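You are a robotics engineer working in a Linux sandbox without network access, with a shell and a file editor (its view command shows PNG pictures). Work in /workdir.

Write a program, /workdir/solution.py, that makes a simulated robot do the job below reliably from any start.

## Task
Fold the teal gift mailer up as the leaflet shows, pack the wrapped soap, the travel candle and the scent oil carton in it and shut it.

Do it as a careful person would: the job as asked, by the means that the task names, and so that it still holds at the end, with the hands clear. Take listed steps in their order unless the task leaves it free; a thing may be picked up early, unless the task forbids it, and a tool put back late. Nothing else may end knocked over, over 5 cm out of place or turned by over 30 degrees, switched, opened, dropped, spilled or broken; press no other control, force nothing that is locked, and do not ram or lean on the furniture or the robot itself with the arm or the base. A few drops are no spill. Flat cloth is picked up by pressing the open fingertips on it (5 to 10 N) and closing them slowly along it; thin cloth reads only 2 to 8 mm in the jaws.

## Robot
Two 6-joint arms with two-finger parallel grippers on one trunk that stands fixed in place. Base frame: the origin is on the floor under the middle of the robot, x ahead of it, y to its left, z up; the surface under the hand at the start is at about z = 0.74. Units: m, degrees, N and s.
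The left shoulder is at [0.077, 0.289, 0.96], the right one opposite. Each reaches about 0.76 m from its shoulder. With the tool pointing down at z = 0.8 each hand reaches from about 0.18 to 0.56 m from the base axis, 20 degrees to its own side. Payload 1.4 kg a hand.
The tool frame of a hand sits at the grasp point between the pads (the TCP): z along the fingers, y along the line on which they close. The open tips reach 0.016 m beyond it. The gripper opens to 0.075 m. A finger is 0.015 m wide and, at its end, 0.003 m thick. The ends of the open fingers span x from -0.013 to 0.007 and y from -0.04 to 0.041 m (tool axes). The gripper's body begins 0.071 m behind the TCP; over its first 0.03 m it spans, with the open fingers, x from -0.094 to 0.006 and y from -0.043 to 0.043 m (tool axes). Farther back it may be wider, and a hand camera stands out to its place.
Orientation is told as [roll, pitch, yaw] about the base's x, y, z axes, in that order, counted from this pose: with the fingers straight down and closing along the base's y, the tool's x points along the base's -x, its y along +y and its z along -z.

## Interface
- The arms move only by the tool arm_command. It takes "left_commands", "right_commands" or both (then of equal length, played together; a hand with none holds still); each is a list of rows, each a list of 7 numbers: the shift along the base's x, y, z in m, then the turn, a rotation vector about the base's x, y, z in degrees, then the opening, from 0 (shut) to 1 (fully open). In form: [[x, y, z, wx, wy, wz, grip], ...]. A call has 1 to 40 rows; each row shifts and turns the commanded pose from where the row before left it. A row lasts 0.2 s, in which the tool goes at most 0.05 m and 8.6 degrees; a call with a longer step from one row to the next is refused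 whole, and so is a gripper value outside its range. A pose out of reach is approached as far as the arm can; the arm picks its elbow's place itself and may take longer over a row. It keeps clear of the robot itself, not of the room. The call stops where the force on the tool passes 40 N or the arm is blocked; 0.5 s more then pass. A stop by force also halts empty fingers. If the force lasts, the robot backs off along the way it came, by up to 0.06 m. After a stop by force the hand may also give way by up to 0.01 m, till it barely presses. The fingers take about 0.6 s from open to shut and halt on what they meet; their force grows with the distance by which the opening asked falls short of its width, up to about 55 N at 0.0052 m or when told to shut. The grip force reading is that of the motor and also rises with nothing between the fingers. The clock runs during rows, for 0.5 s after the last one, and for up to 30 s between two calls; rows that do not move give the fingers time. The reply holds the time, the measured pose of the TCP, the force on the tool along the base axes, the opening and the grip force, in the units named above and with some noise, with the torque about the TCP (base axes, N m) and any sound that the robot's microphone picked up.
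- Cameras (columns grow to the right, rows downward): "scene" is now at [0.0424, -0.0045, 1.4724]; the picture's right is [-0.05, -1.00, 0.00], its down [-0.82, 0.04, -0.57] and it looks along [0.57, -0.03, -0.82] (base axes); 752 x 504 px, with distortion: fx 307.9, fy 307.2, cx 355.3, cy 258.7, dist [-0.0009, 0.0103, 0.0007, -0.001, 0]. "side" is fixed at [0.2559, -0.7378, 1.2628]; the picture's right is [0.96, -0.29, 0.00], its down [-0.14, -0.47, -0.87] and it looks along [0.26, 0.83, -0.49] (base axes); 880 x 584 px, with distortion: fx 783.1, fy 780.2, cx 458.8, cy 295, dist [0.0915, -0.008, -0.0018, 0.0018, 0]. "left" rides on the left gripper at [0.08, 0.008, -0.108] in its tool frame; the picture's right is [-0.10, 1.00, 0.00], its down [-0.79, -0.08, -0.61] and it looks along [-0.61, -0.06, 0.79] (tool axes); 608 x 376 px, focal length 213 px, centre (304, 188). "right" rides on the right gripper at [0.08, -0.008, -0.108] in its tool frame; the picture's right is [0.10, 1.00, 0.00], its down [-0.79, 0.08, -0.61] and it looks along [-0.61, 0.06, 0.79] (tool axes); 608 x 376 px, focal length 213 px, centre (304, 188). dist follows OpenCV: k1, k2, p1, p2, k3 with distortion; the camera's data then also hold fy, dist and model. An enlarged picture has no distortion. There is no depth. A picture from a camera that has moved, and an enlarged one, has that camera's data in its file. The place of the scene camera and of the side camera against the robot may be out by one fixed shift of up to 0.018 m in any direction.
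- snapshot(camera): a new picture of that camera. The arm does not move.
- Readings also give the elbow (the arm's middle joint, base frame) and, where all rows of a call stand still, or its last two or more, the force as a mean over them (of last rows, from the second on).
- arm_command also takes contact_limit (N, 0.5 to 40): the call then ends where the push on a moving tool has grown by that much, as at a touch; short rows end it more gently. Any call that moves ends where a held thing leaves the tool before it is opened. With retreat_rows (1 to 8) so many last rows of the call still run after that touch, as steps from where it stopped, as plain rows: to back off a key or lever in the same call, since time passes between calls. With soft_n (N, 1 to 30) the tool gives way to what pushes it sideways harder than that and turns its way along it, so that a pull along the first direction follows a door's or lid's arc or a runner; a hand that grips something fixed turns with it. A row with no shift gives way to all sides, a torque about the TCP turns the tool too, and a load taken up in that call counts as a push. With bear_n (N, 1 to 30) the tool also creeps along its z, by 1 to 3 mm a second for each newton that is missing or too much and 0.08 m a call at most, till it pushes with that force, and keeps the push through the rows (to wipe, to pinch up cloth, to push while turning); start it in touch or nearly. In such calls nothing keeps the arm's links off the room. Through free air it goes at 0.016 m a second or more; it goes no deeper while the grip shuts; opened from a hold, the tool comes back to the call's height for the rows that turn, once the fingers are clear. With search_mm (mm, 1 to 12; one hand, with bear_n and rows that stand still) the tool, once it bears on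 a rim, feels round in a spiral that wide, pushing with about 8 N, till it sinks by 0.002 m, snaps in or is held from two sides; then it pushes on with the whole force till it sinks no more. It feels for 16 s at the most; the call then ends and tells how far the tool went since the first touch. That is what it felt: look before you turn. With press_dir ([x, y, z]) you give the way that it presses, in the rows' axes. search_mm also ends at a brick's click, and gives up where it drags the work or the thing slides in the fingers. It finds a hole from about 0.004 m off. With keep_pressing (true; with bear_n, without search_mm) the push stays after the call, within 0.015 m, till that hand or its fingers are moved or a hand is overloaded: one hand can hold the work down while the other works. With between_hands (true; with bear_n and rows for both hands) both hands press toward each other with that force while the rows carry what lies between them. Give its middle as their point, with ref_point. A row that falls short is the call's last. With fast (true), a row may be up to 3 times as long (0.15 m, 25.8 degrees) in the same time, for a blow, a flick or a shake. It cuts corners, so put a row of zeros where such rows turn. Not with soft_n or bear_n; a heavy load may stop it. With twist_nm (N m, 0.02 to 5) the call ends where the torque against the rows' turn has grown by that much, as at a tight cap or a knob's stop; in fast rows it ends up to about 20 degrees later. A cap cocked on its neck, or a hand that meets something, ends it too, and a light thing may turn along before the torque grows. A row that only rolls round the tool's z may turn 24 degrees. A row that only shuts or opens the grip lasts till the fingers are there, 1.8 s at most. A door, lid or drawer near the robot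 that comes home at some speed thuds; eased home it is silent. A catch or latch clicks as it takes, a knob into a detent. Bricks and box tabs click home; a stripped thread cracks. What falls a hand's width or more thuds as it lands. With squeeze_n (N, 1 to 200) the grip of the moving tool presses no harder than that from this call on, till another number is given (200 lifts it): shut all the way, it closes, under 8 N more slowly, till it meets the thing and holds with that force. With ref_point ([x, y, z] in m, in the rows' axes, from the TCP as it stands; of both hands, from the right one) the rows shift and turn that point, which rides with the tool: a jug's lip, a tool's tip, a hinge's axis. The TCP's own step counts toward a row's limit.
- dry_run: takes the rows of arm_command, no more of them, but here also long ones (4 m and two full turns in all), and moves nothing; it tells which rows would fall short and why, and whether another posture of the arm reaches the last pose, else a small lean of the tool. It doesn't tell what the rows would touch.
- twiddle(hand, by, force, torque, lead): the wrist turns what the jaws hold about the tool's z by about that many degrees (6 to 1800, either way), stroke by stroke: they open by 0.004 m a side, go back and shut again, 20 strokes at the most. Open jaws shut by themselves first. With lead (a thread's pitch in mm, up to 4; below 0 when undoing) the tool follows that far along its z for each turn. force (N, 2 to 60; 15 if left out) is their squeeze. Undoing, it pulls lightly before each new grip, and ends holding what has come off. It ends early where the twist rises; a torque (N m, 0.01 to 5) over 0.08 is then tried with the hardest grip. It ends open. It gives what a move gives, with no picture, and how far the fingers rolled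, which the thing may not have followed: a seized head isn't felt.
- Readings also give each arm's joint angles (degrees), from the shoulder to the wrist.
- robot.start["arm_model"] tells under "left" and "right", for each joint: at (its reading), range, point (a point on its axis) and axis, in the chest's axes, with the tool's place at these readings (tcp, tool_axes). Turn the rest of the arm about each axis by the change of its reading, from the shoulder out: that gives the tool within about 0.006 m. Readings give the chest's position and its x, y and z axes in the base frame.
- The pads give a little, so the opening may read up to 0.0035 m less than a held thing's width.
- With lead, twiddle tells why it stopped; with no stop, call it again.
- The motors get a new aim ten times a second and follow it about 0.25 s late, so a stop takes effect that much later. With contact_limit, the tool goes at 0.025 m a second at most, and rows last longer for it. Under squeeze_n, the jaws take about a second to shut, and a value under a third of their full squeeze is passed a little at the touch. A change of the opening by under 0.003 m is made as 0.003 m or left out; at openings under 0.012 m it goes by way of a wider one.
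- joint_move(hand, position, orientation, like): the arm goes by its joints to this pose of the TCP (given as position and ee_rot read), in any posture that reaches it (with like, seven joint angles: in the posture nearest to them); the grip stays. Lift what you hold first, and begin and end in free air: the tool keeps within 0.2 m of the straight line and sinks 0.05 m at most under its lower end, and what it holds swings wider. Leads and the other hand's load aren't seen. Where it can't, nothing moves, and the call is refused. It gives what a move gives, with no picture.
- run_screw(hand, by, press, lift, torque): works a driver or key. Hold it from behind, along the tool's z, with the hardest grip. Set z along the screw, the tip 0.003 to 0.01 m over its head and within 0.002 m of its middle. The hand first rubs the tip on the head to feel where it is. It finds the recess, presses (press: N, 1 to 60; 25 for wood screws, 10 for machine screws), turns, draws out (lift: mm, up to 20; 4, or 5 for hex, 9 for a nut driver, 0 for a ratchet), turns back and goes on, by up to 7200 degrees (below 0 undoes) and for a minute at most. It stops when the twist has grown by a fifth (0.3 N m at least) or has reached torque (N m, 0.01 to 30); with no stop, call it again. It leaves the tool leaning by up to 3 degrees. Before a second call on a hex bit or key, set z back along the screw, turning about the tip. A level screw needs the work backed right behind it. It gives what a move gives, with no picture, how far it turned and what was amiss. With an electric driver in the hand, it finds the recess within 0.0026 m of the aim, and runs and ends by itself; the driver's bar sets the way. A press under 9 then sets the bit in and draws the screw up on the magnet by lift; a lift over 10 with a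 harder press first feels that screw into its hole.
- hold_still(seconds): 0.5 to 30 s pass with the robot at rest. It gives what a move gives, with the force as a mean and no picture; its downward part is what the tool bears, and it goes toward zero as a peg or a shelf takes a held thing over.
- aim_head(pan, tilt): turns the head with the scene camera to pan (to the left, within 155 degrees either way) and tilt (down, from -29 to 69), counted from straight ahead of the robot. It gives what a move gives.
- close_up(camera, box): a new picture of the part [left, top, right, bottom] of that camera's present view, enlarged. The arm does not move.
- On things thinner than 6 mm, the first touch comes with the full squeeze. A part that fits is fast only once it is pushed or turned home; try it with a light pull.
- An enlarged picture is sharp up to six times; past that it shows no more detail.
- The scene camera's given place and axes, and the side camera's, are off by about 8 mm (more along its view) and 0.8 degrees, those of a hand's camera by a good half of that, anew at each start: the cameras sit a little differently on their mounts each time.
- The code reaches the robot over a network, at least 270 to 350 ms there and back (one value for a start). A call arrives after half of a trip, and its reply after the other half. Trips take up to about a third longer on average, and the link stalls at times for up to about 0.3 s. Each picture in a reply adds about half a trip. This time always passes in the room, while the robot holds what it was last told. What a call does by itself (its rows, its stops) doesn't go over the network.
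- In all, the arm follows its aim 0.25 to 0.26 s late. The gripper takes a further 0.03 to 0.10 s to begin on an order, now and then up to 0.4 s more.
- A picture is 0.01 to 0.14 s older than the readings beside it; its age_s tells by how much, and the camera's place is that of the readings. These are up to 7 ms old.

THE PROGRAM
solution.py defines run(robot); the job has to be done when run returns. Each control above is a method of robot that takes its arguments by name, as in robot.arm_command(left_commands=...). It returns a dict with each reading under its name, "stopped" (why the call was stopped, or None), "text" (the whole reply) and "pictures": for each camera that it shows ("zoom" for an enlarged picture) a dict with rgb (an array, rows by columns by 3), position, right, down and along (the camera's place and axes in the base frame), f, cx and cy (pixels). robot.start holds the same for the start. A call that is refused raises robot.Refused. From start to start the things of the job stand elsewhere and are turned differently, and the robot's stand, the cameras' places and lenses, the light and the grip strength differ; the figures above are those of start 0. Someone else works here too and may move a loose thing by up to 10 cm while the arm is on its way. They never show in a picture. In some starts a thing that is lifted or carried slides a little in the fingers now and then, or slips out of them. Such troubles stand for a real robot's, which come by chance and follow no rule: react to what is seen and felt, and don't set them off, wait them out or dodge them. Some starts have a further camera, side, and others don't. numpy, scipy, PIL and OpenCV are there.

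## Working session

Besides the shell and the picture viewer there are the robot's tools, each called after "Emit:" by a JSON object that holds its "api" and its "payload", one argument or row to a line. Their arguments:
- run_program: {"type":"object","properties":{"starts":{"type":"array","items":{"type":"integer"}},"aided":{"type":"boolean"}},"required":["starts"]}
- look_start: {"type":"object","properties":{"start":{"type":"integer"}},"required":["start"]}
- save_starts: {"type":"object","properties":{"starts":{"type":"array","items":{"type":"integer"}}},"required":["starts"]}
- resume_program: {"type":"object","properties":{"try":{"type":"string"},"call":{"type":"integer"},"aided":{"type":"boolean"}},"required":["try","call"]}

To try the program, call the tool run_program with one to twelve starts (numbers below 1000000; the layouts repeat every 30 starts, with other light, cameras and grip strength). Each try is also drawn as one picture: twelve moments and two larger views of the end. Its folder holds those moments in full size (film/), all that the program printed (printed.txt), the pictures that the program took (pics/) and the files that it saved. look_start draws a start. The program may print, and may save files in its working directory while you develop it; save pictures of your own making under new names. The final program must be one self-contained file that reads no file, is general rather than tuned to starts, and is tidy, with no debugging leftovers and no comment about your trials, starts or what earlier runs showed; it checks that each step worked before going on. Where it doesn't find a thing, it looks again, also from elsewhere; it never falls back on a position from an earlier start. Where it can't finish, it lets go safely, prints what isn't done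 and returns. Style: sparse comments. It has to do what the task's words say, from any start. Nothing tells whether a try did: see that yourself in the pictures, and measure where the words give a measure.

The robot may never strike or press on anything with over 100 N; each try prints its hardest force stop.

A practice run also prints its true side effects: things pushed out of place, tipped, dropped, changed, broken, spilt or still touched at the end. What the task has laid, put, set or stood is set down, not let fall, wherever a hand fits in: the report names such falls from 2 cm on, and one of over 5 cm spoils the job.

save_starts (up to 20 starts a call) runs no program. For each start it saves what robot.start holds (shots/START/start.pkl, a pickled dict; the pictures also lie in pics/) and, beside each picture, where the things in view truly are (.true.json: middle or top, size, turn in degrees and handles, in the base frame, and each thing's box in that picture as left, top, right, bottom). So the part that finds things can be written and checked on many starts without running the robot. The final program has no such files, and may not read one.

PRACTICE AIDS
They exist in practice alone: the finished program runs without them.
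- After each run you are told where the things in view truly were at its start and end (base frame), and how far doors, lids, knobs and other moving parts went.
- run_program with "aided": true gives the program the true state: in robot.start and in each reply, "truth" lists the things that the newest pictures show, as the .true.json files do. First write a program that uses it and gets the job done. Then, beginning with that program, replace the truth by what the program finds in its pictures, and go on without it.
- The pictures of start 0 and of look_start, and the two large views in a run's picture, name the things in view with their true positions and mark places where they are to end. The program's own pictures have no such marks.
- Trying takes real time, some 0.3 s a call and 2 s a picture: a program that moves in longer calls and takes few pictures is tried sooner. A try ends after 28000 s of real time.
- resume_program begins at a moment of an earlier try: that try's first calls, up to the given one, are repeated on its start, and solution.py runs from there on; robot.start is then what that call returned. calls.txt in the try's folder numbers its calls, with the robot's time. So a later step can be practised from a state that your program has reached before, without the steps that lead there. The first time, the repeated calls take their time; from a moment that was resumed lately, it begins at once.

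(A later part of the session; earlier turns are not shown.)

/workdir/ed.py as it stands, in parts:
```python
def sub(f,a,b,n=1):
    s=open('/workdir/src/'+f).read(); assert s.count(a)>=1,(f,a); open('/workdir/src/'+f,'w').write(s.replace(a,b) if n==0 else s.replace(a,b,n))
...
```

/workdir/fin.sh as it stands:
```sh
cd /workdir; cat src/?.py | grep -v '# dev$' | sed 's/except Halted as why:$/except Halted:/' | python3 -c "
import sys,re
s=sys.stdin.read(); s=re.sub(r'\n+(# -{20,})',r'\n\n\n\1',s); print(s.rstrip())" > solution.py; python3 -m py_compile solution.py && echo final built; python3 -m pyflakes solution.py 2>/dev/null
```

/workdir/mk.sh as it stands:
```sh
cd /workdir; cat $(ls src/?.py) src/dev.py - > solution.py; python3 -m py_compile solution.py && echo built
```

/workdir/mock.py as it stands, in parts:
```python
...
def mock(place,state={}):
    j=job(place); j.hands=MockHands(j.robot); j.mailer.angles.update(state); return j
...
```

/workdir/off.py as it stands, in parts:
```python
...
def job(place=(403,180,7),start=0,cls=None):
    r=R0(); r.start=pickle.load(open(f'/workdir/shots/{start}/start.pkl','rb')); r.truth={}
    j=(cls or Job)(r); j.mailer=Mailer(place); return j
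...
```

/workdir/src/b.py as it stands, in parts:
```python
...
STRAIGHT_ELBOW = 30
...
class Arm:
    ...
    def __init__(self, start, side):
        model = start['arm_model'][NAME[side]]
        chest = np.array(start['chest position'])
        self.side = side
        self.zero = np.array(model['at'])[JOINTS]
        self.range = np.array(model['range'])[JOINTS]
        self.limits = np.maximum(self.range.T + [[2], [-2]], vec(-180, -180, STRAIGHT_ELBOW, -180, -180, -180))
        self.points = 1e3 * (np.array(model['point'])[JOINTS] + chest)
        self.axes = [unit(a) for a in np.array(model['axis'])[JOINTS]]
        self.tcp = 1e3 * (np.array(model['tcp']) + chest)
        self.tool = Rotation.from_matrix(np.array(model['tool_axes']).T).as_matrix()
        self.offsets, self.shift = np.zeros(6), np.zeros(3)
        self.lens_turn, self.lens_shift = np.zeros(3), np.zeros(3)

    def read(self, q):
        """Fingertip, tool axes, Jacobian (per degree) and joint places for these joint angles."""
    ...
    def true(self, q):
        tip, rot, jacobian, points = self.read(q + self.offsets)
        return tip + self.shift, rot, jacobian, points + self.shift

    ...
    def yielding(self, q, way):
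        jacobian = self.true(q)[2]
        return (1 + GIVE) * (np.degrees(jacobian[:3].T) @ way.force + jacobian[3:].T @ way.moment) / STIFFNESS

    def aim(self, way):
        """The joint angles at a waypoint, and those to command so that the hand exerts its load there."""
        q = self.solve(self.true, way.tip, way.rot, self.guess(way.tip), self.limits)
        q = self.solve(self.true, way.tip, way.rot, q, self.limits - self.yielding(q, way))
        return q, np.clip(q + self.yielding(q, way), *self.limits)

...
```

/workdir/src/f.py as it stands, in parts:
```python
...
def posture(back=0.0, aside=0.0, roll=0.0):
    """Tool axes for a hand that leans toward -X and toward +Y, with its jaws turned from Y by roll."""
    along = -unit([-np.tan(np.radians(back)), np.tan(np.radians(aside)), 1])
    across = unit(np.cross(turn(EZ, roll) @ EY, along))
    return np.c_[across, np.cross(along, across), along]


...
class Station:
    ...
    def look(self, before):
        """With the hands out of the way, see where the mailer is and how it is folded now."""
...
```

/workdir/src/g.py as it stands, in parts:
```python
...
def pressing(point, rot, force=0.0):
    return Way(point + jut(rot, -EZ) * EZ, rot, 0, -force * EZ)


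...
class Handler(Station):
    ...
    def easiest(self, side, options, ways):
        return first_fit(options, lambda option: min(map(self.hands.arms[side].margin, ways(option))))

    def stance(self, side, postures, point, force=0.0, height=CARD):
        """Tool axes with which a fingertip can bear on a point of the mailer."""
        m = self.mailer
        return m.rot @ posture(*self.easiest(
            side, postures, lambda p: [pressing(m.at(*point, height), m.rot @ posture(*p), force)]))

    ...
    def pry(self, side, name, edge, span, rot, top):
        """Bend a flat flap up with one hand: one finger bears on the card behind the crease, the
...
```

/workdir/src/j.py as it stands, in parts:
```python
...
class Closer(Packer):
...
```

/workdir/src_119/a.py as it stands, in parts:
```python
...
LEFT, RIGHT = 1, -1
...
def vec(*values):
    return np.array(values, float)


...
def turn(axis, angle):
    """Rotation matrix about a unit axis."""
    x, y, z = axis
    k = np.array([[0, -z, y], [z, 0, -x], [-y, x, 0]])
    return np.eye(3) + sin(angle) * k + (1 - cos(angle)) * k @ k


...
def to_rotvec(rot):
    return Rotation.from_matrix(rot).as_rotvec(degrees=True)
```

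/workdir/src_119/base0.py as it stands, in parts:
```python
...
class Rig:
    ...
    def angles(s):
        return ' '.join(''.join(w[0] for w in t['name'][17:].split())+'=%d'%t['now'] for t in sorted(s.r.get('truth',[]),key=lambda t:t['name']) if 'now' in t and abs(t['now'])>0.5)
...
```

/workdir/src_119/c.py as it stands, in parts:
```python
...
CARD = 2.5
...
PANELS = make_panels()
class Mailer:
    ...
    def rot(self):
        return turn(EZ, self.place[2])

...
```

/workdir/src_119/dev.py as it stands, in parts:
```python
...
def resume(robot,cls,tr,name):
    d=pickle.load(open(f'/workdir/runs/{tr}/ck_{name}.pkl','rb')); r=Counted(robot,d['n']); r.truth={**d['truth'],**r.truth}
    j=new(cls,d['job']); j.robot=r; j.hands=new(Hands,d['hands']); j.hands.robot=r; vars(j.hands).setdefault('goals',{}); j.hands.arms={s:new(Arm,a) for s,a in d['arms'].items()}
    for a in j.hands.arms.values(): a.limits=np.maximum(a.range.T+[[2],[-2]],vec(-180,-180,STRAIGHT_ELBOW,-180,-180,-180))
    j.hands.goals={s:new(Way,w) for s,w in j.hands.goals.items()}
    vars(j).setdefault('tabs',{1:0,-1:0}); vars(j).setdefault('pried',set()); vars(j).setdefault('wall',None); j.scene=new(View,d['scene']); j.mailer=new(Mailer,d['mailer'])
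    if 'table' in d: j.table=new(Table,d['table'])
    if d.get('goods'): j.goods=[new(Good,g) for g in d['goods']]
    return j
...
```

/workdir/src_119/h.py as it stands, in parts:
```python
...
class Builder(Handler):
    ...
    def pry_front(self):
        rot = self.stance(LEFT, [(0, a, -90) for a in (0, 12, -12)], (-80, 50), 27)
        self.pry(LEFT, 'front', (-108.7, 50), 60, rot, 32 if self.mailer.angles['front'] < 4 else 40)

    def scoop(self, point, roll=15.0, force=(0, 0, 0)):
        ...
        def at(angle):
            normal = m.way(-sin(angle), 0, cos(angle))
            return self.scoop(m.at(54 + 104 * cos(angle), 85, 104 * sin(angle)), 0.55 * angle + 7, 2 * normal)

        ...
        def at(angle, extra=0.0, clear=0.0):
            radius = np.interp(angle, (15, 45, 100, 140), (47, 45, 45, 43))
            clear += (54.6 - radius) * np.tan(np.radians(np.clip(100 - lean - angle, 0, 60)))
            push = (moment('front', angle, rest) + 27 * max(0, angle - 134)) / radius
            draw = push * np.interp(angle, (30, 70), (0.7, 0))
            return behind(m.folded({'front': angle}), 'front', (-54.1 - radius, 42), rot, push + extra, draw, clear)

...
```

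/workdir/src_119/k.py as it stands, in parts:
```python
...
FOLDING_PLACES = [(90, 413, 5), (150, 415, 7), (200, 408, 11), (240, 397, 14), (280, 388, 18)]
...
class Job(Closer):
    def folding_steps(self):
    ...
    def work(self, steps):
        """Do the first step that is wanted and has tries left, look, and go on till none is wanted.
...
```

```bash
cd /workdir && grep -l mock_new t*.py; cat off.py | head -20; cat $(grep -l "mock_" t*.py | tail -1); sed -n 110,325p src/h.py
```

```text
import glob
for f in sorted(glob.glob('/workdir/src/?.py'))+['/workdir/src/dev.py']: exec(open(f).read())
class R0: pass
def job(place=(403,180,7),start=0,cls=None):
    r=R0(); r.start=pickle.load(open(f'/workdir/shots/{start}/start.pkl','rb')); r.truth={}
    j=(cls or Job)(r); j.mailer=Mailer(place); return j
def low(w): return round(cloud(w)[-(cloud(w)-w.tip)@w.rot[:,2]>20][:,2].min()-TABLE)
PL=((406,188,8),(430,240,5),(400,280,5),(400,90,5))
def depth(w,m,name,sign=1):
    R,t=m.frames()[name]; p=PANELS[name]; L=(cloud(w)-t)@R; ins=(L[:,:2]@p.normals.T-p.limits).max(1)<0
    z=L[ins,2] if sign>0 else CARD-L[ins,2]
    z=z[z<40]
    return round(float(z.max())) if len(z) else -99
def review(j,side,fn,angles,state,name,places=PL,below=6):
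    """fn(m,angle)->(mailer, Way)"""
    for a in angles:
        mg=[]
        for p in places:
            j.mailer=Mailer(p).folded(state); mm,w=fn(j.mailer,a); mg.append(round(j.hands.arms[side].margin(w)))
        g=panel_gaps(w,mm,below,12); g.pop(short(name),None)
from mock import *
import off,sys
from multiprocessing import Pool
off.Station.picture_of=lambda *a,**k:None; off.Closer.flap_outside=lambda j:False
def one(p):
    j=mock(p); m=j.mailer
    def d(tag,f,*a,g=8.8):
        j.hands.g=g
        try: do(j,tag,f,*a)
        except Exception as e: j.hands.log.append((tag+'!'+type(e).__name__,1,j.home(1),None)); j.hands.at={k:j.home(k) for k in SIDES}
    if p[3:]==():
        for s in SIDES: d('pry'+NAME[s][0],j.pry_side,s)
        m.angles['front']=8; d('pryF',j.pry_front); m.angles['front']=22
        d('raise',j.raise_back,g=2.6); m.angles['back']=40; d('front',j.fold_front); d('back',j.fold_back)
        for s in (RIGHT,LEFT):
            d('ear'+NAME[s][0],j.fold_ears,s)
            if s==RIGHT: m.angles.update(front=76,back=76); d('square',j.square_walls)
            d('roll'+NAME[s][0],j.roll_side,s); m.angles.update(locked(s)); d('seat'+NAME[s][0],j.seat_side,s)
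        if p[1]<201:
            d('tuck',j.fold_tuck,g=2.6)
            for s in SIDES: d('wing'+NAME[s][0],j.fold_wing,s)
            d('lid',j.crease_lid); d('close',j.tuck_in)
    out={}
    for tag,k,w,_ in j.hands.log:
        a=j.hands.arms[k]; tip,rot=a.read(a.aim(w)[1])[:2]
        P=np.array([(105,0,-140,25),(105,28*k,-140,25),(-42,-25,-110,65),(-42,25,-110,65),(-42,0,-210,40)]); X=tip+P[:,:3]@rot.T
        out.setdefault(tag,[]).append(np.r_[w.tip,to_rotvec(w.rot@DOWN.T),(np.maximum(X[:,0]-140,X[:,2]-880)-P[:,3]).min()])
    return out
PS=[(x+dx,y,h) for y,x,h in FOLDING_PLACES for dx in (-10,4)]+[(405,36,0),(424,150,3)]
if __name__=='__main__':
    with Pool(2) as P: R=P.map(one,PS)
    pickle.dump(R,open(sys.argv[1],'wb'))
    old=pickle.load(open('mock_old.pkl','rb'))
    for p,r,o in zip(PS,R,old):
        print(p,{t:int(min(x[-1] for x in v)) for t,v in r.items() if min(x[-1] for x in v)<20 or '!' in t},'CHANGED',[t for t in r if len(r[t])!=len(o.get(t,[])) or abs(np.array(r[t])-o[t]).max()>.1])
                          moment(name, angle, rest) / 36, 0, clear)

        start, after = at(min(rest, 75) - 8, rest, clear=22), max(rest, rest_after(peak))
        self.travel(side, start.but(m.way(12 * end * (rest < 20), 45 * side, 40)), height=70)
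        self.untouched = False
        self.hands.move({side: [start] + [at(a, rest) for a in np.arange(peak, rest - 8, -12)[::-1]]}, step=15, rest=1)
        tr(self, f'ear {peak:.0f}', side, fresh=True)  # dev
        ways = [at(after + k * (peak - after), after, c) for k, c in ((0.7, 0), (0.4, 2), (0.1, 6), (-0.1, 10))]
        self.hands.move({side: ways + [ways[-1].but(m.way(0, 55 * side, 55))]}, step=20)
        m.angles[name] = after

    def hold_panel(self, side):
        self.hold(side, (0, 125 * side), [(b, a * side, -90 * side) for b, a in ((15, 25), (20, 40))], 20)

    def fold_ears(self, side, least=82):
        angles, front, back = self.mailer.angles, ('front ear', side), ('back ear', side)
        if angles['outer', -side] < 20:
            self.hold_panel(-side)
        else:
            self.grip_wall(-side, 12)
        if angles[back] < 25:
            self.stroke_ear(back, FIRST_BACK_STROKE, 86)
        if angles[front] < least:
            self.stroke_ear(front, FRONT_STROKE, 164)
        if angles[back] < least:
            self.stroke_ear(back, LAST_BACK_STROKE, 164)
        self.withdraw(-side)

    def square_walls(self):
        """Nudge the front and back wall upright, so that the ears lie under the side walls' tops."""
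        m = self.mailer
        self.hold_panel(RIGHT)
        self.reach_behind_lid()
        ways = [self.behind_lid(a, 0, 78) for a in (80, 90, 98, 98, 88, 76, 68)]
        self.hands.move({LEFT: ways + [ways[-1].but(m.way(0, 120, 30))]}, step=15)
        self.hands.move({LEFT: Way(m.at(-110, 200, 130), m.rot @ posture(20, 20, -90))})
        at = self.before_front(m.angles['front'])
        self.hands.move({LEFT: [at(85), at(96, 1), at(96, 1), at(88), at(78, 0, 10)]}, step=8)
        self.lift_off(LEFT, RIGHT, height=50)
        m.angles.update(front=85, back=85)

    def pry_side(self, side, top=35):
        """Lift the free edge of a side panel. Beside a raised lid, the hand has to lean and keep to the front."""
        m, name = self.mailer, ('inner', side)
        edges = ({27: (-10, 208.8), 21: (-27, 211.2), 34: (-10, 208.8), 15: (-32, 211.2)} if m.angles['back'] > 25
                 else {lean: (0, 208.8) for lean in (8, -3, 18, 28, -14)})

        def margin(option):
            hand, lean = option
            return min(self.hands.arms[hand].margin(pressing(
                m.at(edges[lean][0], y * side, z), m.rot @ turn(PANELS[name].axis, rock) @ posture(lean), 27))
                for y, z, rock in ((178, 9, 0), (174, 20, top)))

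        hand, lean = first_fit([(hand, lean) for lean in edges for hand in (side, -side)], margin)
        self.pry(hand, name, edges[lean] * vec(1, side), 60, m.rot @ posture(lean), top)
        m.angles[name] = 12
        self.pried.add(side)

    def rolling(self, side, angle, lean):
        """The finger that rolls a side wall over. The angle is that of the inner wall against the table."""
        m = self.mailer
        outer, top, inner = ((name, side) for name in ('outer', 'top', 'inner'))
        first = m.angles[top] + m.angles[inner]
        wall = np.clip(angle - first - np.interp(angle - first, (0, 30), (0, 15)), m.angles[outer], 90)
        strip = np.clip(angle - wall - m.angles[inner] - 10, m.angles[top], 80)
        shape = m.folded({outer: wall, top: strip, inner: angle - wall - strip})
        reach = np.interp(angle, (min(first, 30), 55), (38, 17))
        rot = m.rot @ posture(np.interp(angle, (55, 110), (15, lean)),
                              side * np.interp(angle, (55, 110, 170), (45, 25, 0)))
        way = behind(shape, inner, (0, (155.1 + reach) * side), rot)
        push = np.interp(angle, (115, 130), (1.4, 4.6))
        gap = np.interp(angle, (115, 150), (0, 1)) * max(0, 110 - side * m.local(way.tip)[1])
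        return way.but(side * gap / 2 * rot[:, 1], gap=gap,
                       force=push * m.way(0, -side * sin(min(angle, 180)), cos(min(angle, 180))))

    def astride(self, side, lean, gap, height, down=0.0, clear=0.0):
        """Open jaws on both sides of a side wall, the outer finger close to it."""
        m = self.mailer
        return Way(m.at(0, side * (94.6 + clear - gap / 2), height), m.rot @ posture(lean), gap, -down * EZ)

    def shearing(self, side, lean, tilt, along=-5.0, height=17.0, squeeze=36.0, bear=16.0):
        """Jaws shut on a side wall and tilted toward the box, which drives the inner wall down."""
        m = self.mailer
        rot = m.rot @ turn(EX, side * tilt) @ posture(lean)
        return Way(m.at(along, 85 * side, height) + side * rot[:, 1] * (4.5 * cos(tilt) + 20 * sin(tilt)), rot, 0,
                   -bear * EZ, m.way(side * squeeze * 35 * min(1, tilt / 3), 0, 0))

    def wall_lean(self, side):
        return self.easiest(side, (27, 33, 39), lambda b: [self.shearing(side, b, tilt) for tilt in (0, 17)])

    def hold_base(self, side, wider=0):
        """Bear on the base, with the hand leaning between the front wall and the lid."""
        m, out = self.mailer, 40 if self.mailer.stands(side) else 56
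        spots = [(m.at(75 * sin(back) / cos(back) - 46, out * side, CARD),
                  m.rot @ posture(back, (aside + wider) * side))
                 for back, aside in ((23, 15), (19, 17), (15, 20), (32, 20))]
        self.press({side: self.easiest(side, spots, lambda spot: [pressing(*spot, 18)])}, 18)

    def shear_home(self, side, lean, squeeze, level=21, bear=16):
        """With the jaws astride a rolled wall: reach down, pinch it, drive the tabs into their slots and let go."""
        m, hands, down, self.untouched = self.mailer, self.hands, 1.0, False
        for _ in range(7):
            hands.move({side: self.astride(side, lean, 32, level, down)}, step=6, rest=1)
            tr(self, f'down {down:.1f} {hands.gap(side):.1f}', side, fresh=True)  # dev
            high = m.local(hands.tip(side))[2] - level
            if -5 < high < 4:
                break
            down = down + min(0.25 * high, 2) if high > 0 else min(down, 1) + 0.15 * high
        hands.move({side: [self.astride(side, lean, gap, level, 1) for gap in (28, 24, 20, 16)]}, step=6)
        hands.move({side: self.astride(side, lean, 9, level, 1).but(gap=0)}, squeeze_n=squeeze, rest=5)
        along, _, height = m.local(hands.tip(side))
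        tr(self, f'pinched {hands.gap(side):.1f}', side, fresh=True)  # dev
        if not 6 < hands.gap(side) < 14:
            raise Halted('the side wall is not in the jaws')
        m.angles.update(locked(side))
        if hands.tip(-side)[2] < TABLE + 50:
            self.park(-side)
        for tilt in (0, 9, 14, 18, 22, 26):
            clicks = hands.clicks
            hands.move({side: self.shearing(side, lean, tilt, along, height, squeeze, bear)}, step=5, rest=1)
            tr(self, f'tilt {tilt} {hands.gap(side):.1f}', side, fresh=True)  # dev
            if hands.clicks == clicks >= 2 and tilt > 10:
                break
        if not hands.clicks:
            # A wall that has not locked springs against the jaws, and would take the box up with them.
            self.hold_base(-side, 0 if m.stands(-side) else 15)
        # Jaws that straighten up while they squeeze would draw the tabs out again.
        for share in (0.65, 0.35, 0.15):
            way = self.shearing(side, lean, tilt, along, height, (share + 0.1) * squeeze, bear)
            hands.move({side: way.but(force=share * way.force)}, step=5, squeeze_n=share * squeeze)
            tr(self, f'ease {share} {hands.gap(side):.1f}', side, fresh=True)  # dev
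        loose = self.shearing(side, lean, tilt, along, height, 0).but(force=-2 * EZ, gap=16 + tilt)
        hands.move({side: [way.but(force=loose.force, gap=loose.gap), loose]})
        tr(self, f'loose {hands.gap(side):.1f}', side, fresh=True)  # dev
        hands.move({side: [self.astride(side, lean, *step) for step in (
            (36, 30, 0, 6), (44, 60, 0, 12), (60, 125, 0, 15))]}, step=12, squeeze_n=200)

    def roll_over(self, side, lean):
        """Get a fingertip under the pried edge and roll the side panel up and over."""
        m, hands, first = self.mailer, self.hands, self.mailer.rolled(side)
        start = self.rolling(side, first, lean).but(force=0 * EZ)
        if first < 45:
            start.tip = m.at(0, 197 * side, jut(start.rot, -EZ))
            outside = start.but(m.way(0, 22 * side, 0))
            self.travel(side, outside.but(7 * EZ))
            hands.move({side: outside.but(-6 * EZ)}, step=6, rest=1)
            say('   table', hands.tip(side)[2] - start.tip[2])  # dev
            start.tip[2] = outside.tip[2] = min(hands.tip(side)[2], start.tip[2] + 5) + 2.5
            hands.move({side: [outside.but(4 * EZ), outside]}, step=10)
            self.follow(side, [start], 2.5, 0.15, near=7)
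            tr(self, 'under', side)  # dev
        else:
            self.travel(side, start.but(m.way(0, 45 * side, 0)), height=130)
            hands.move({side: start}, step=10)
        self.pried.discard(side)
        hands.move({side: [self.rolling(side, a, lean) for a in np.arange(195, first + 4, -7.8)[::-1]]}, step=15)
        tr(self, 'rolled', side, fresh=True)  # dev
        if m.local(hands.tip(side))[2] < 43:
            raise Halted('the side panel has not come along')

    def roll_again(self, side, lean):
        """Raise a curled side panel that has sprung back with the outer finger, and bend it in with the inner one."""
        m, name = self.mailer, ('outer', side)
        first = m.angles[name]

        def at(wall, tilt, gap, down=0.0, clear=0.0):
            rot = m.rot @ turn(EX, -side * tilt) @ posture(lean * (1 - tilt / 100))
            way = behind(m.folded({name: wall}), name, (0, 136 * side), rot, 2 * (not clear), 0, clear)
            return way.but(-side * gap / 2 * rot[:, 1], gap=gap, force=way.force - down * EZ)

        start = at(first, 47, 75, clear=10)
        self.travel(side, start.but(-60 * start.rot[:, 2]), height=150)
        rising = [at(a, 47, np.interp(a, (60, 90), (75, 62))) for a in np.linspace(first, 90, 5)]
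        self.hands.move({side: [start, *rising, at(90, 30, 50, 1), at(90, 15, 42, 3), at(90, 5, 38, 4)]}, step=10)

    def flatten_wing(self, side):
        """Bend a wing back, out of the way of the rising side panel."""
        m, name = self.mailer, ('wing', side)
        rest = max(12, m.angles[name])

        def at(angle, push=0.0, clear=0.0):
            shape = m.folded({name: angle, 'lid': m.angles['lid'] - 3 * push})
            return behind(shape, name, (168, 116 * side), m.rot @ slant(side, 70, 35), -push, 0, -clear)

        start = at(rest, clear=25)
        self.travel(side, start.but(-40 * start.rot[:, 2]), height=140)
        self.hands.move({side: [start] + [at(a, 2.4) for a in np.linspace(rest, -0.6 * rest - 4, 5)]}, step=10, rest=2)
        tr(self, 'wing', side, fresh=True)  # dev
        away = at(rest / 2, clear=15)
        self.hands.move({side: [away, away.but(-50 * away.rot[:, 2]), away.but(m.way(-40, 100 * side, 25))]}, step=20)
        m.angles[name] = 0

    def roll_side(self, side):
        m, lean = self.mailer, self.wall_lean(side)
        self.attend(side)
        self.hold_base(-side)
        if m.angles['wing', side] > (2 if m.stands(-side) else 25):
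            self.flatten_wing(side)
        if m.angles['top', side] + m.angles['inner', side] < 65:
            self.roll_over(side, lean)
            self.hands.move({side: self.astride(side, lean, 36, 44, 2, 8)}, step=5)
            tr(self, 'bent', side, fresh=True)  # dev
            self.hands.move({side: self.astride(side, lean, 33, 33, 2, 1)}, step=5)
            self.shear_home(side, lean, 36)
        else:
            # The tabs of a curled wall start further from their slots, which takes a higher and harder pinch.
            self.roll_again(side, lean)
            self.shear_home(side, lean, 55, 37, 24)

    def seat_side(self, side):
        """Another go at the tabs of a wall that stands but is not all the way down."""
        lean = self.wall_lean(side)
        self.attend(side)
        self.travel(side, self.astride(side, lean, 32, 80, 0, 10), height=110)
        self.hands.move({side: self.astride(side, lean, 32, 30, 0, 10)}, step=12)
        self.shear_home(side, lean, 55)
```

```bash
cd /workdir && T=$(grep -l "mock_" t*.py | tail -1); python3 - "$T" <<'E'
import sys
s=open(sys.argv[1]).read()
a=s.index("    out={}\n"); 
s=s[:a].replace("off.Closer.flap_outside=lambda j:False","off.Closer.flap_outside=lambda j:False; off.Closer.bare_wall=lambda j,s:0")+'''    out={}
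    for tag,k,w,_ in j.hands.log:
        a=j.hands.arms[k]; q,t=a.aim(w); over=np.maximum(a.limits[0]-q,q-a.limits[1])
        if over.max()>out.get(tag,(-3,))[0] and np.linalg.norm(w.force)>3: out[tag]=(round(float(over.max()),1),int(over.argmax()),k,int(np.linalg.norm(w.force)))
    return out
PS=[(x+dx,y,h) for y,x,h in FOLDING_PLACES for dx in (-22,0,26)]+[(405,36,0),(440,36,0),(424,150,3)]
if __name__=='__main__':
    with Pool(2) as P: R=P.map(one,PS)
    for p,r in zip(PS,R): print(p,r)
'''
open('t50.py','w').write(s)
E
time python3 t50.py
```

```text
(391, 90, 5) {}
(413, 90, 5) {}
(439, 90, 5) {}
(393, 150, 7) {}
(415, 150, 7) {}
(441, 150, 7) {'pryr': (4.8, 2, 1, 27), 'rollr': (3.7, 2, -1, 16), 'seatr': (4.1, 2, -1, 16)}
(386, 200, 11) {'rollr': (3.8, 2, -1, 16), 'seatr': (4.2, 2, -1, 16)}
(408, 200, 11) {'rollr': (3.9, 2, -1, 16), 'seatr': (4.3, 2, -1, 16)}
(434, 200, 11) {'rollr': (4.1, 2, -1, 16), 'seatr': (4.5, 2, -1, 16)}
(375, 240, 14) {'rollr': (4.1, 2, -1, 16), 'seatr': (4.5, 2, -1, 16)}
(397, 240, 14) {'front': (-2.6, 2, -1, 22), 'rollr': (4.3, 2, -1, 16), 'seatr': (4.6, 2, -1, 16)}
(423, 240, 14) {'rollr': (4.5, 2, -1, 16), 'seatr': (4.8, 2, -1, 16), 'rolll': (-2.0, 2, -1, 18), 'seatl': (-2.0, 2, -1, 18)}
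(366, 280, 18) {'rollr': (4.5, 2, -1, 16), 'seatr': (4.9, 2, -1, 16)}
(388, 280, 18) {'rollr': (4.7, 2, -1, 16), 'seatr': (5.0, 2, -1, 16)}
(414, 280, 18) {'front': (6.5, 2, -1, 22), 'rollr': (4.8, 2, -1, 16), 'seatr': (5.2, 2, -1, 16), 'rolll': (4.8, 2, -1, 18), 'seatl': (4.8, 2, -1, 18)}
(405, 36, 0) {}
(440, 36, 0) {}
(424, 150, 3) {'rollr': (3.5, 2, -1, 16), 'seatr': (3.9, 2, -1, 16)}
real	0m21.021s
user	0m27.370s
sys	0m0.141s
```

```bash
cd /workdir && sed -i "s/j.pry_side,s)$/j.pry_side,s,g=58)/; s/d('pryF',j.pry_front)/d('pryF',j.pry_front,g=58)/; s/over=np.maximum(a.limits\[0\]-q,q-a.limits\[1\])/over=np.maximum(a.range.T[0]+2-q,q-a.range.T[1]+2)/; s/(-3,)/(-5,)/" t50.py && python3 t50.py; python3 - <<'E'
from off import *
j=job(); print(j.hands.arms[1].range)
E
```

```text
(391, 90, 5) {}
(413, 90, 5) {'pryF': (0.0, 3, 1, 12)}
(439, 90, 5) {'pryF': (7.7, 3, 1, 12)}
(393, 150, 7) {}
(415, 150, 7) {'pryF': (-3.7, 3, 1, 22)}
(441, 150, 7) {'pryF': (2.8, 3, 1, 12)}
(386, 200, 11) {}
(408, 200, 11) {}
(434, 200, 11) {'pryF': (-2.0, 3, 1, 12)}
(375, 240, 14) {}
(397, 240, 14) {}
(423, 240, 14) {}
(366, 280, 18) {'front': (-4.0, 2, 1, 4)}
(388, 280, 18) {}
(414, 280, 18) {}
(405, 36, 0) {'pryF': (6.3, 3, 1, 22)}
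(440, 36, 0) {'pryF': (14.6, 3, 1, 22)}
(424, 150, 3) {'pryF': (-0.3, 3, 1, 22)}
[[-148.  173.]
 [ -88.  118.]
 [   2.  175.]
 [ -88.   88.]
 [   2.  178.]
 [-118.  118.]]
```

```bash
cd /workdir && python3 - <<'E'
from ed import *
sub('b.py',"""        self.limits = np.maximum(self.range.T + [[2], [-2]], vec(-180, -180, STRAIGHT_ELBOW, -180, -180, -180))
""","""        self.stops = self.range.T + [[2], [-2]]
        self.limits = np.maximum(self.stops, vec(-180, -180, STRAIGHT_ELBOW, -180, -180, -180))
""")
sub('b.py',"q, self.limits - self.yielding(q, way))","q, np.clip(self.limits - self.yielding(q, way), *self.stops))")
sub('h.py',"""        rot = self.stance(LEFT, [(0, a, -90) for a in (0, 12, -12)], (-80, 50), 27)
        self.pry(LEFT, 'front', (-108.7, 50), 60, rot, 32 if self.mailer.angles['front'] < 4 else 40)
""","""        m, top = self.mailer, 32 if self.mailer.angles['front'] < 4 else 40
        aside = self.easiest(LEFT, (0, 12, -12, 20), lambda a: [
            pressing(m.at(x, 50, z), m.rot @ turn(PANELS['front'].axis, rock) @ posture(0, a, -90), force)
            for x, z, rock, force in ((-80, CARD, 0, 27), (-73, 20, top - 4, 0))])
        self.pry(LEFT, 'front', (-108.7, 50), 60, m.rot @ posture(0, aside, -90), top)
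""")
sub('dev.py',"for a in j.hands.arms.values(): a.limits","for a in j.hands.arms.values(): a.stops=a.range.T+[[2],[-2]]; a.limits")
E
cat > t51.py <<'E'
from mock import *
for p in [(391,90,5),(413,90,5),(425,90,5),(439,90,5),(441,150,7),(434,200,11),(405,36,0),(440,36,0),(388,280,18)]:
  o=[]
  for f in (0,8):
    j=mock(p,{'front':f}); j.hands.g=58; j.pry_front(); a=j.hands.arms[1]
    W=[w for _,k,w,_ in j.hands.log]
    o.append((np.round(to_rotvec(j.mailer.rot.T@W[3].rot@posture(0,0,-90).T)).tolist(),round(max(a.aim(w)[0][3] for w in W),1),round(max(np.linalg.norm(to_rotvec(a.true(a.aim(w)[0])[1]@w.rot.T)) for w in W),1)))
  print(p,o)
E
python3 t51.py
sh mk.sh <<'E'
def run(robot):
    j=resume(robot,Job,'127_start316','pry_front1')
    def steps():
        for s in j.folding_steps():
            if s[2].__name__=='fold_front': return
            yield s
    j.work(steps)
E
```

```text
(391, 90, 5) [([0.0, -2.0, 0.0], np.float64(69.4), np.float64(0.0)), ([0.0, -2.0, 0.0], np.float64(80.9), np.float64(0.0))]
(413, 90, 5) [([0.0, -2.0, 0.0], np.float64(73.7), np.float64(0.0)), ([0.0, -2.0, 0.0], np.float64(86.0), np.float64(0.1))]
(425, 90, 5) [([0.0, -2.0, 0.0], np.float64(76.3), np.float64(0.0)), ([-12.0, -2.0, -0.0], np.float64(81.4), np.float64(0.0))]
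(439, 90, 5) [([0.0, -2.0, 0.0], np.float64(79.5), np.float64(0.0)), ([-12.0, -2.0, -0.0], np.float64(85.2), np.float64(0.0))]
(441, 150, 7) [([0.0, -2.0, 0.0], np.float64(75.9), np.float64(0.0)), ([-12.0, -2.0, -0.0], np.float64(83.3), np.float64(0.0))]
(434, 200, 11) [([0.0, -2.0, -0.0], np.float64(72.1), np.float64(0.0)), ([0.0, -2.0, -0.0], np.float64(84.0), np.float64(0.0))]
(405, 36, 0) [([0.0, -2.0, 0.0], np.float64(78.4), np.float64(0.0)), ([-12.0, -2.0, -0.0], np.float64(82.6), np.float64(0.0))]
(440, 36, 0) [([-12.0, -2.0, -0.0], np.float64(77.5), np.float64(0.0)), ([-20.0, -2.0, -0.0], np.float64(86.0), np.float64(0.4))]
(388, 280, 18) [([-0.0, -2.0, -0.0], np.float64(65.4), np.float64(0.0)), ([-0.0, -2.0, -0.0], np.float64(73.5), np.float64(0.0))]
built
```

Emit:
{"api": "resume_program", "payload": {
  "try": "127_start316",
  "call": 67
}}

```text
start 316: the program crashed; ended at 160 s after 1 calls; force stops 0; side effects: none; picture: runs/128_start316/film.png
truly, at the start (base frame, m): teal gift mailer middle [0.33, 0.225, 0.741], turned -98.0 degrees; wrapped soap middle [0.274, -0.272, 0.759], turned -13.0 degrees; teal gift mailer inside top [0.334, 0.224, 0.743], turned -98.0 degrees; travel candle middle [0.303, -0.187, 0.761], turned -16.0 degrees; scent oil carton middle [0.32, -0.103, 0.761], turned -21.0 degrees; gift goods board middle [0.299, -0.186, 0.744], turned -16.0 degrees; teal gift mailer back wall middle [0.411, 0.213, 0.741], turned to -0.0 degrees (shut 90.0, open 0.0); teal gift mailer right back ear middle [0.393, 0.101, 0.741], turned to 0.0 degrees (shut 90.0, open 0.0); teal gift mailer right outer wall middle [0.312, 0.105, 0.741], turned to -0.0 degrees (shut 90.0, open 0.0); teal gift mailer right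 wall top middle [0.308, 0.074, 0.741], turned to 0.0 degrees (shut 90.0, open 0.0); teal gift mailer front wall middle [0.25, 0.236, 0.741], turned to 0.0 degrees (shut 90.0, open 0.0); teal gift mailer right front ear middle [0.234, 0.124, 0.741], turned to -0.0 degrees (shut 90.0, open 0.0); teal gift mailer right inner wall middle [0.303, 0.044, 0.741], turned to 0.0 degrees (shut 90.0, open 0.0); teal gift mailer right lid wing middle [0.476, 0.1, 0.741], turned to 0.0 degrees (shut 90.0, open 0.0); teal gift mailer lid middle [0.49, 0.201, 0.741], turned to -0.0 degrees (shut 90.0, open 0.0); teal gift mailer left back ear middle [0.426, 0.325, 0.741], turned to 0.0 degrees (shut 90.0, open 0.0)
truly, at the end (base frame, m): teal gift mailer middle [0.439, 0.098, 0.742], turned -83.0 degrees; wrapped soap middle [0.273, -0.273, 0.759], turned -12.0 degrees; teal gift mailer inside top [0.443, 0.099, 0.743], turned -83.0 degrees; travel candle middle [0.3, -0.188, 0.761], turned -15.0 degrees; scent oil carton middle [0.316, -0.104, 0.761], turned -20.0 degrees; teal gift mailer front wall middle [0.358, 0.089, 0.742], turned to 0.0 degrees (shut 90.0, open 0.0); teal gift mailer left front ear middle [0.346, 0.202, 0.742], turned to 0.0 degrees (shut 90.0, open 0.0); teal gift mailer left outer wall middle [0.425, 0.219, 0.742], turned to 0.0 degrees (shut 90.0, open 0.0); teal gift mailer left wall top middle [0.421, 0.249, 0.742], turned to 0.5 degrees (shut 90.0, open 0.0); teal gift mailer left inner wall middle [0.418, 0.278, 0.749], turned to 14.8 degrees (shut 90.0, open 0.0); teal gift mailer right front ear middle [0.372, -0.023, 0.742], turned to 0.0 degrees (shut 90.0, open 0.0); teal gift mailer back wall middle [0.52, 0.108, 0.742], turned to -0.0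 degrees (shut 90.0, open 0.0); teal gift mailer left back ear middle [0.505, 0.22, 0.742], turned to 0.0 degrees (shut 90.0, open 0.0); teal gift mailer right outer wall middle [0.453, -0.022, 0.742], turned to -0.1 degrees (shut 90.0, open 0.0); teal gift mailer right wall top middle [0.456, -0.052, 0.742], turned to 0.8 degrees (shut 90.0, open 0.0); teal gift mailer right back ear middle [0.532, -0.005, 0.742], turned to 0.0 degrees (shut 90.0, open 0.0)
truly, parts that move: teal gift mailer back wall turns from 90 (shut) to 0 (open) degrees: -0 at the start, -0 to -0 on the way, -0 at the end; teal gift mailer right back ear turns from 90 (shut) to 0 (open) degrees: 0 at the start, 0 to 0 on the way, 0 at the end; teal gift mailer right outer wall turns from 90 (shut) to 0 (open) degrees: -0 at the start, -0.1 to -0 on the way, -0.1 at the end; teal gift mailer right wall top turns from 90 (shut) to 0 (open) degrees: 0 at the start, 0 to 5.4 on the way, 0.8 at the end; teal gift mailer front wall turns from 90 (shut) to 0 (open) degrees: 0 at the start, 0 to 0 on the way, 0 at the end; teal gift mailer right front ear turns from 90 (shut) to 0 (open) degrees: -0 at the start, -0 to -0 on the way, 0 at the end; teal gift mailer right inner wall turns from 90 (shut) to 0 (open) degrees: 0 at the start, 0 to 33.7 on the way, 11.9 at the end; teal gift mailer right lid wing turns from 90 (shut) to 0 (open) degrees: 0 at the start, 0 to 0 on the way, 0 at the end
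== pry_front1 call 67 t=0
Traceback (most recent call last):
  File "solution.py", line 2298, in run
    j.work(steps)
    ~~~~~~^^^^^^^
  File "solution.py", line 2115, in work
    action(*args)
    ~~~~~~^^^^^^^
  File "solution.py", line 1253, in pry_front
    self.pry(LEFT, 'front', (-108.7, 50), 60, m.rot @ posture(0, aside, -90), top)
    ~~~~~~~~^^^^^^^^^^^^^^^^^^^^^^^^^^^^^^^^^^^^^^^^^^^^^^^^^^^^^^^^^^^^^^^^^^^^^^
  File "solution.py", line 1107, in pry
    self.travel(side, rocked(-2.3, 6, wide))
    ~~~~~~~~~~~^^^^^^^^^^^^^^^^^^^^^^^^^^^^^
  File "solution.py", line 1078, in travel
    self.confirm()
    ~~~~~~~~~~~~^^
  File "solution.py", line 1002, in confirm
    view = self.close_up(self.last_look.box)
                         ^^^^^^^^^^^^^^
AttributeError: 'Job' object has no attribute 'last_look'
```

```bash
cd /workdir && sh mk.sh <<'E'
def run(robot):
    j=resume(robot,Job,'127_start316','pry_front1'); j.look(j.mailer)
    def steps():
        for s in j.folding_steps():
            if s[2].__name__=='fold_front': return
            yield s
    j.work(steps)
E
```

```text
built
```

Emit:
{"api": "resume_program", "payload": {
  "try": "127_start316",
  "call": 67
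}}

```text
start 316: the program ran to its end; ended at 239 s after 30 calls; force stops 0; side effects: none; picture: runs/129_start316/film.png
truly, at the start (base frame, m): teal gift mailer middle [0.33, 0.225, 0.741], turned -98.0 degrees; wrapped soap middle [0.274, -0.272, 0.759], turned -13.0 degrees; teal gift mailer inside top [0.334, 0.224, 0.743], turned -98.0 degrees; travel candle middle [0.303, -0.187, 0.761], turned -16.0 degrees; scent oil carton middle [0.32, -0.103, 0.761], turned -21.0 degrees; gift goods board middle [0.299, -0.186, 0.744], turned -16.0 degrees; teal gift mailer back wall middle [0.411, 0.213, 0.741], turned to -0.0 degrees (shut 90.0, open 0.0); teal gift mailer right back ear middle [0.393, 0.101, 0.741], turned to 0.0 degrees (shut 90.0, open 0.0); teal gift mailer right outer wall middle [0.312, 0.105, 0.741], turned to -0.0 degrees (shut 90.0, open 0.0); teal gift mailer right wall top middle [0.308, 0.074, 0.741], turned to 0.0 degrees (shut 90.0, open 0.0); teal gift mailer front wall middle [0.25, 0.236, 0.741], turned to 0.0 degrees (shut 90.0, open 0.0); teal gift mailer right front ear middle [0.234, 0.124, 0.741], turned to -0.0 degrees (shut 90.0, open 0.0); teal gift mailer right inner wall middle [0.303, 0.044, 0.741], turned to 0.0 degrees (shut 90.0, open 0.0); teal gift mailer right lid wing middle [0.476, 0.1, 0.741], turned to 0.0 degrees (shut 90.0, open 0.0); teal gift mailer lid middle [0.49, 0.201, 0.741], turned to -0.0 degrees (shut 90.0, open 0.0); teal gift mailer left back ear middle [0.426, 0.325, 0.741], turned to 0.0 degrees (shut 90.0, open 0.0)
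truly, at the end (base frame, m): teal gift mailer middle [0.425, 0.101, 0.741], turned -77.0 degrees; wrapped soap middle [0.273, -0.273, 0.759], turned -12.0 degrees; teal gift mailer inside top [0.429, 0.102, 0.743], turned -77.0 degrees; travel candle middle [0.3, -0.188, 0.761], turned -15.0 degrees; scent oil carton middle [0.316, -0.104, 0.761], turned -20.0 degrees; gift goods board middle [0.296, -0.187, 0.744], turned -15.0 degrees; teal gift mailer left inner wall middle [0.384, 0.278, 0.749], turned to 14.8 degrees (shut 90.0, open 0.0); teal gift mailer left wall top middle [0.39, 0.249, 0.742], turned to 0.5 degrees (shut 90.0, open 0.0); teal gift mailer left front ear middle [0.322, 0.194, 0.75], turned to 0.0 degrees (shut 90.0, open 0.0); teal gift mailer left outer wall middle [0.397, 0.219, 0.742], turned to 0.2 degrees (shut 90.0, open 0.0); teal gift mailer left back ear middle [0.472, 0.229, 0.757], turned to 0.0 degrees (shut 90.0, open 0.0); teal gift mailer left lid wing middle [0.536, 0.231, 0.81], turned to 10.1 degrees (shut 90.0, open 0.0); teal gift mailer front wall middle [0.347, 0.083, 0.75], turned to 18.7 degrees (shut 90.0, open 0.0); teal gift mailer right inner wall middle [0.466, -0.076, 0.749], turned to 11.9 degrees (shut 90.0, open 0.0); teal gift mailer right front ear middle [0.374, -0.027, 0.75], turned to 0.0 degrees (shut 90.0, open 0.0)
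truly, parts that move: teal gift mailer back wall turns from 90 (shut) to 0 (open) degrees: -0 at the start, -0 to 84.6 on the way, 36.9 at the end; teal gift mailer right back ear turns from 90 (shut) to 0 (open) degrees: 0 at the start, 0 to 0 on the way, 0 at the end; teal gift mailer right outer wall turns from 90 (shut) to 0 (open) degrees: -0 at the start, -0.1 to 1 on the way, 0.7 at the end; teal gift mailer right wall top turns from 90 (shut) to 0 (open) degrees: 0 at the start, 0 to 0.8 on the way, 0.7 at the end; teal gift mailer front wall turns from 90 (shut) to 0 (open) degrees: 0 at the start, 0 to 56.1 on the way, 18.7 at the end; teal gift mailer right front ear turns from 90 (shut) to 0 (open) degrees: -0 at the start, -0 to -0 on the way, 0 at the end; teal gift mailer right inner wall turns from 90 (shut) to 0 (open) degrees: 0 at the start, 0 to 11.9 on the way, 11.9 at the end; teal gift mailer right lid wing turns from 90 (shut) to 0 (open) degrees: 0 at the start, 0 to 0 on the way, 0 at the end
  look 68 [453.8  88.7   6.4] 0.95/352 Lin=17 Rto=4 Rin=11
== pry_front1 call 68 t=0
  pinched 57.8 l:[-81.  48.   3.] F[ -2.2   0.2 -29. ] |  |  
  rocked 55.8 l:[-77.  49.  22.] F[ -2.9  -0.  -22.6] |  |  
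  look 76 [453.2  88.5   6.4] 0.96/356 front=12 Lin=20
== pry_front2 call 76 t=176
  pinched 55.4 l:[-84.  53.   1.] F[ -2.7   0.  -26.7] |  |  
  rocked 50.1 l:[-76.  54.  26.] F[ -1.9  -0.8 -21.3] |  |  
  look 84 [451.9  88.6   6.6] 0.87/322 front=23 Rbaea=-3 Rou=-3
== raise_back1 call 84 t=197
  under l:[154.  66.  59.] F[-0.2  0.8 -0.2] r:[-89. -29.   8.] F[ 0.4  0.5 -9.3] |  |  
  raised l:[ 26.  65. 116.] F[-2.5  1.   1.8] r:[-31. -24.   8.] F[  0.8  -0.8 -17.1] |  |  
  look 97 [439.5  91.2  12.8] 0.93/314 front=18 back=35 Lto=-3 Lwi=13 Rwi=-3
```

```bash
cd /workdir && sh fin.sh && python3 lint.py; cp solution.py final_130.py; rm -rf src_130; cp -r src src_130; wc -l solution.py
```

```text
final built
2097 solution.py
```

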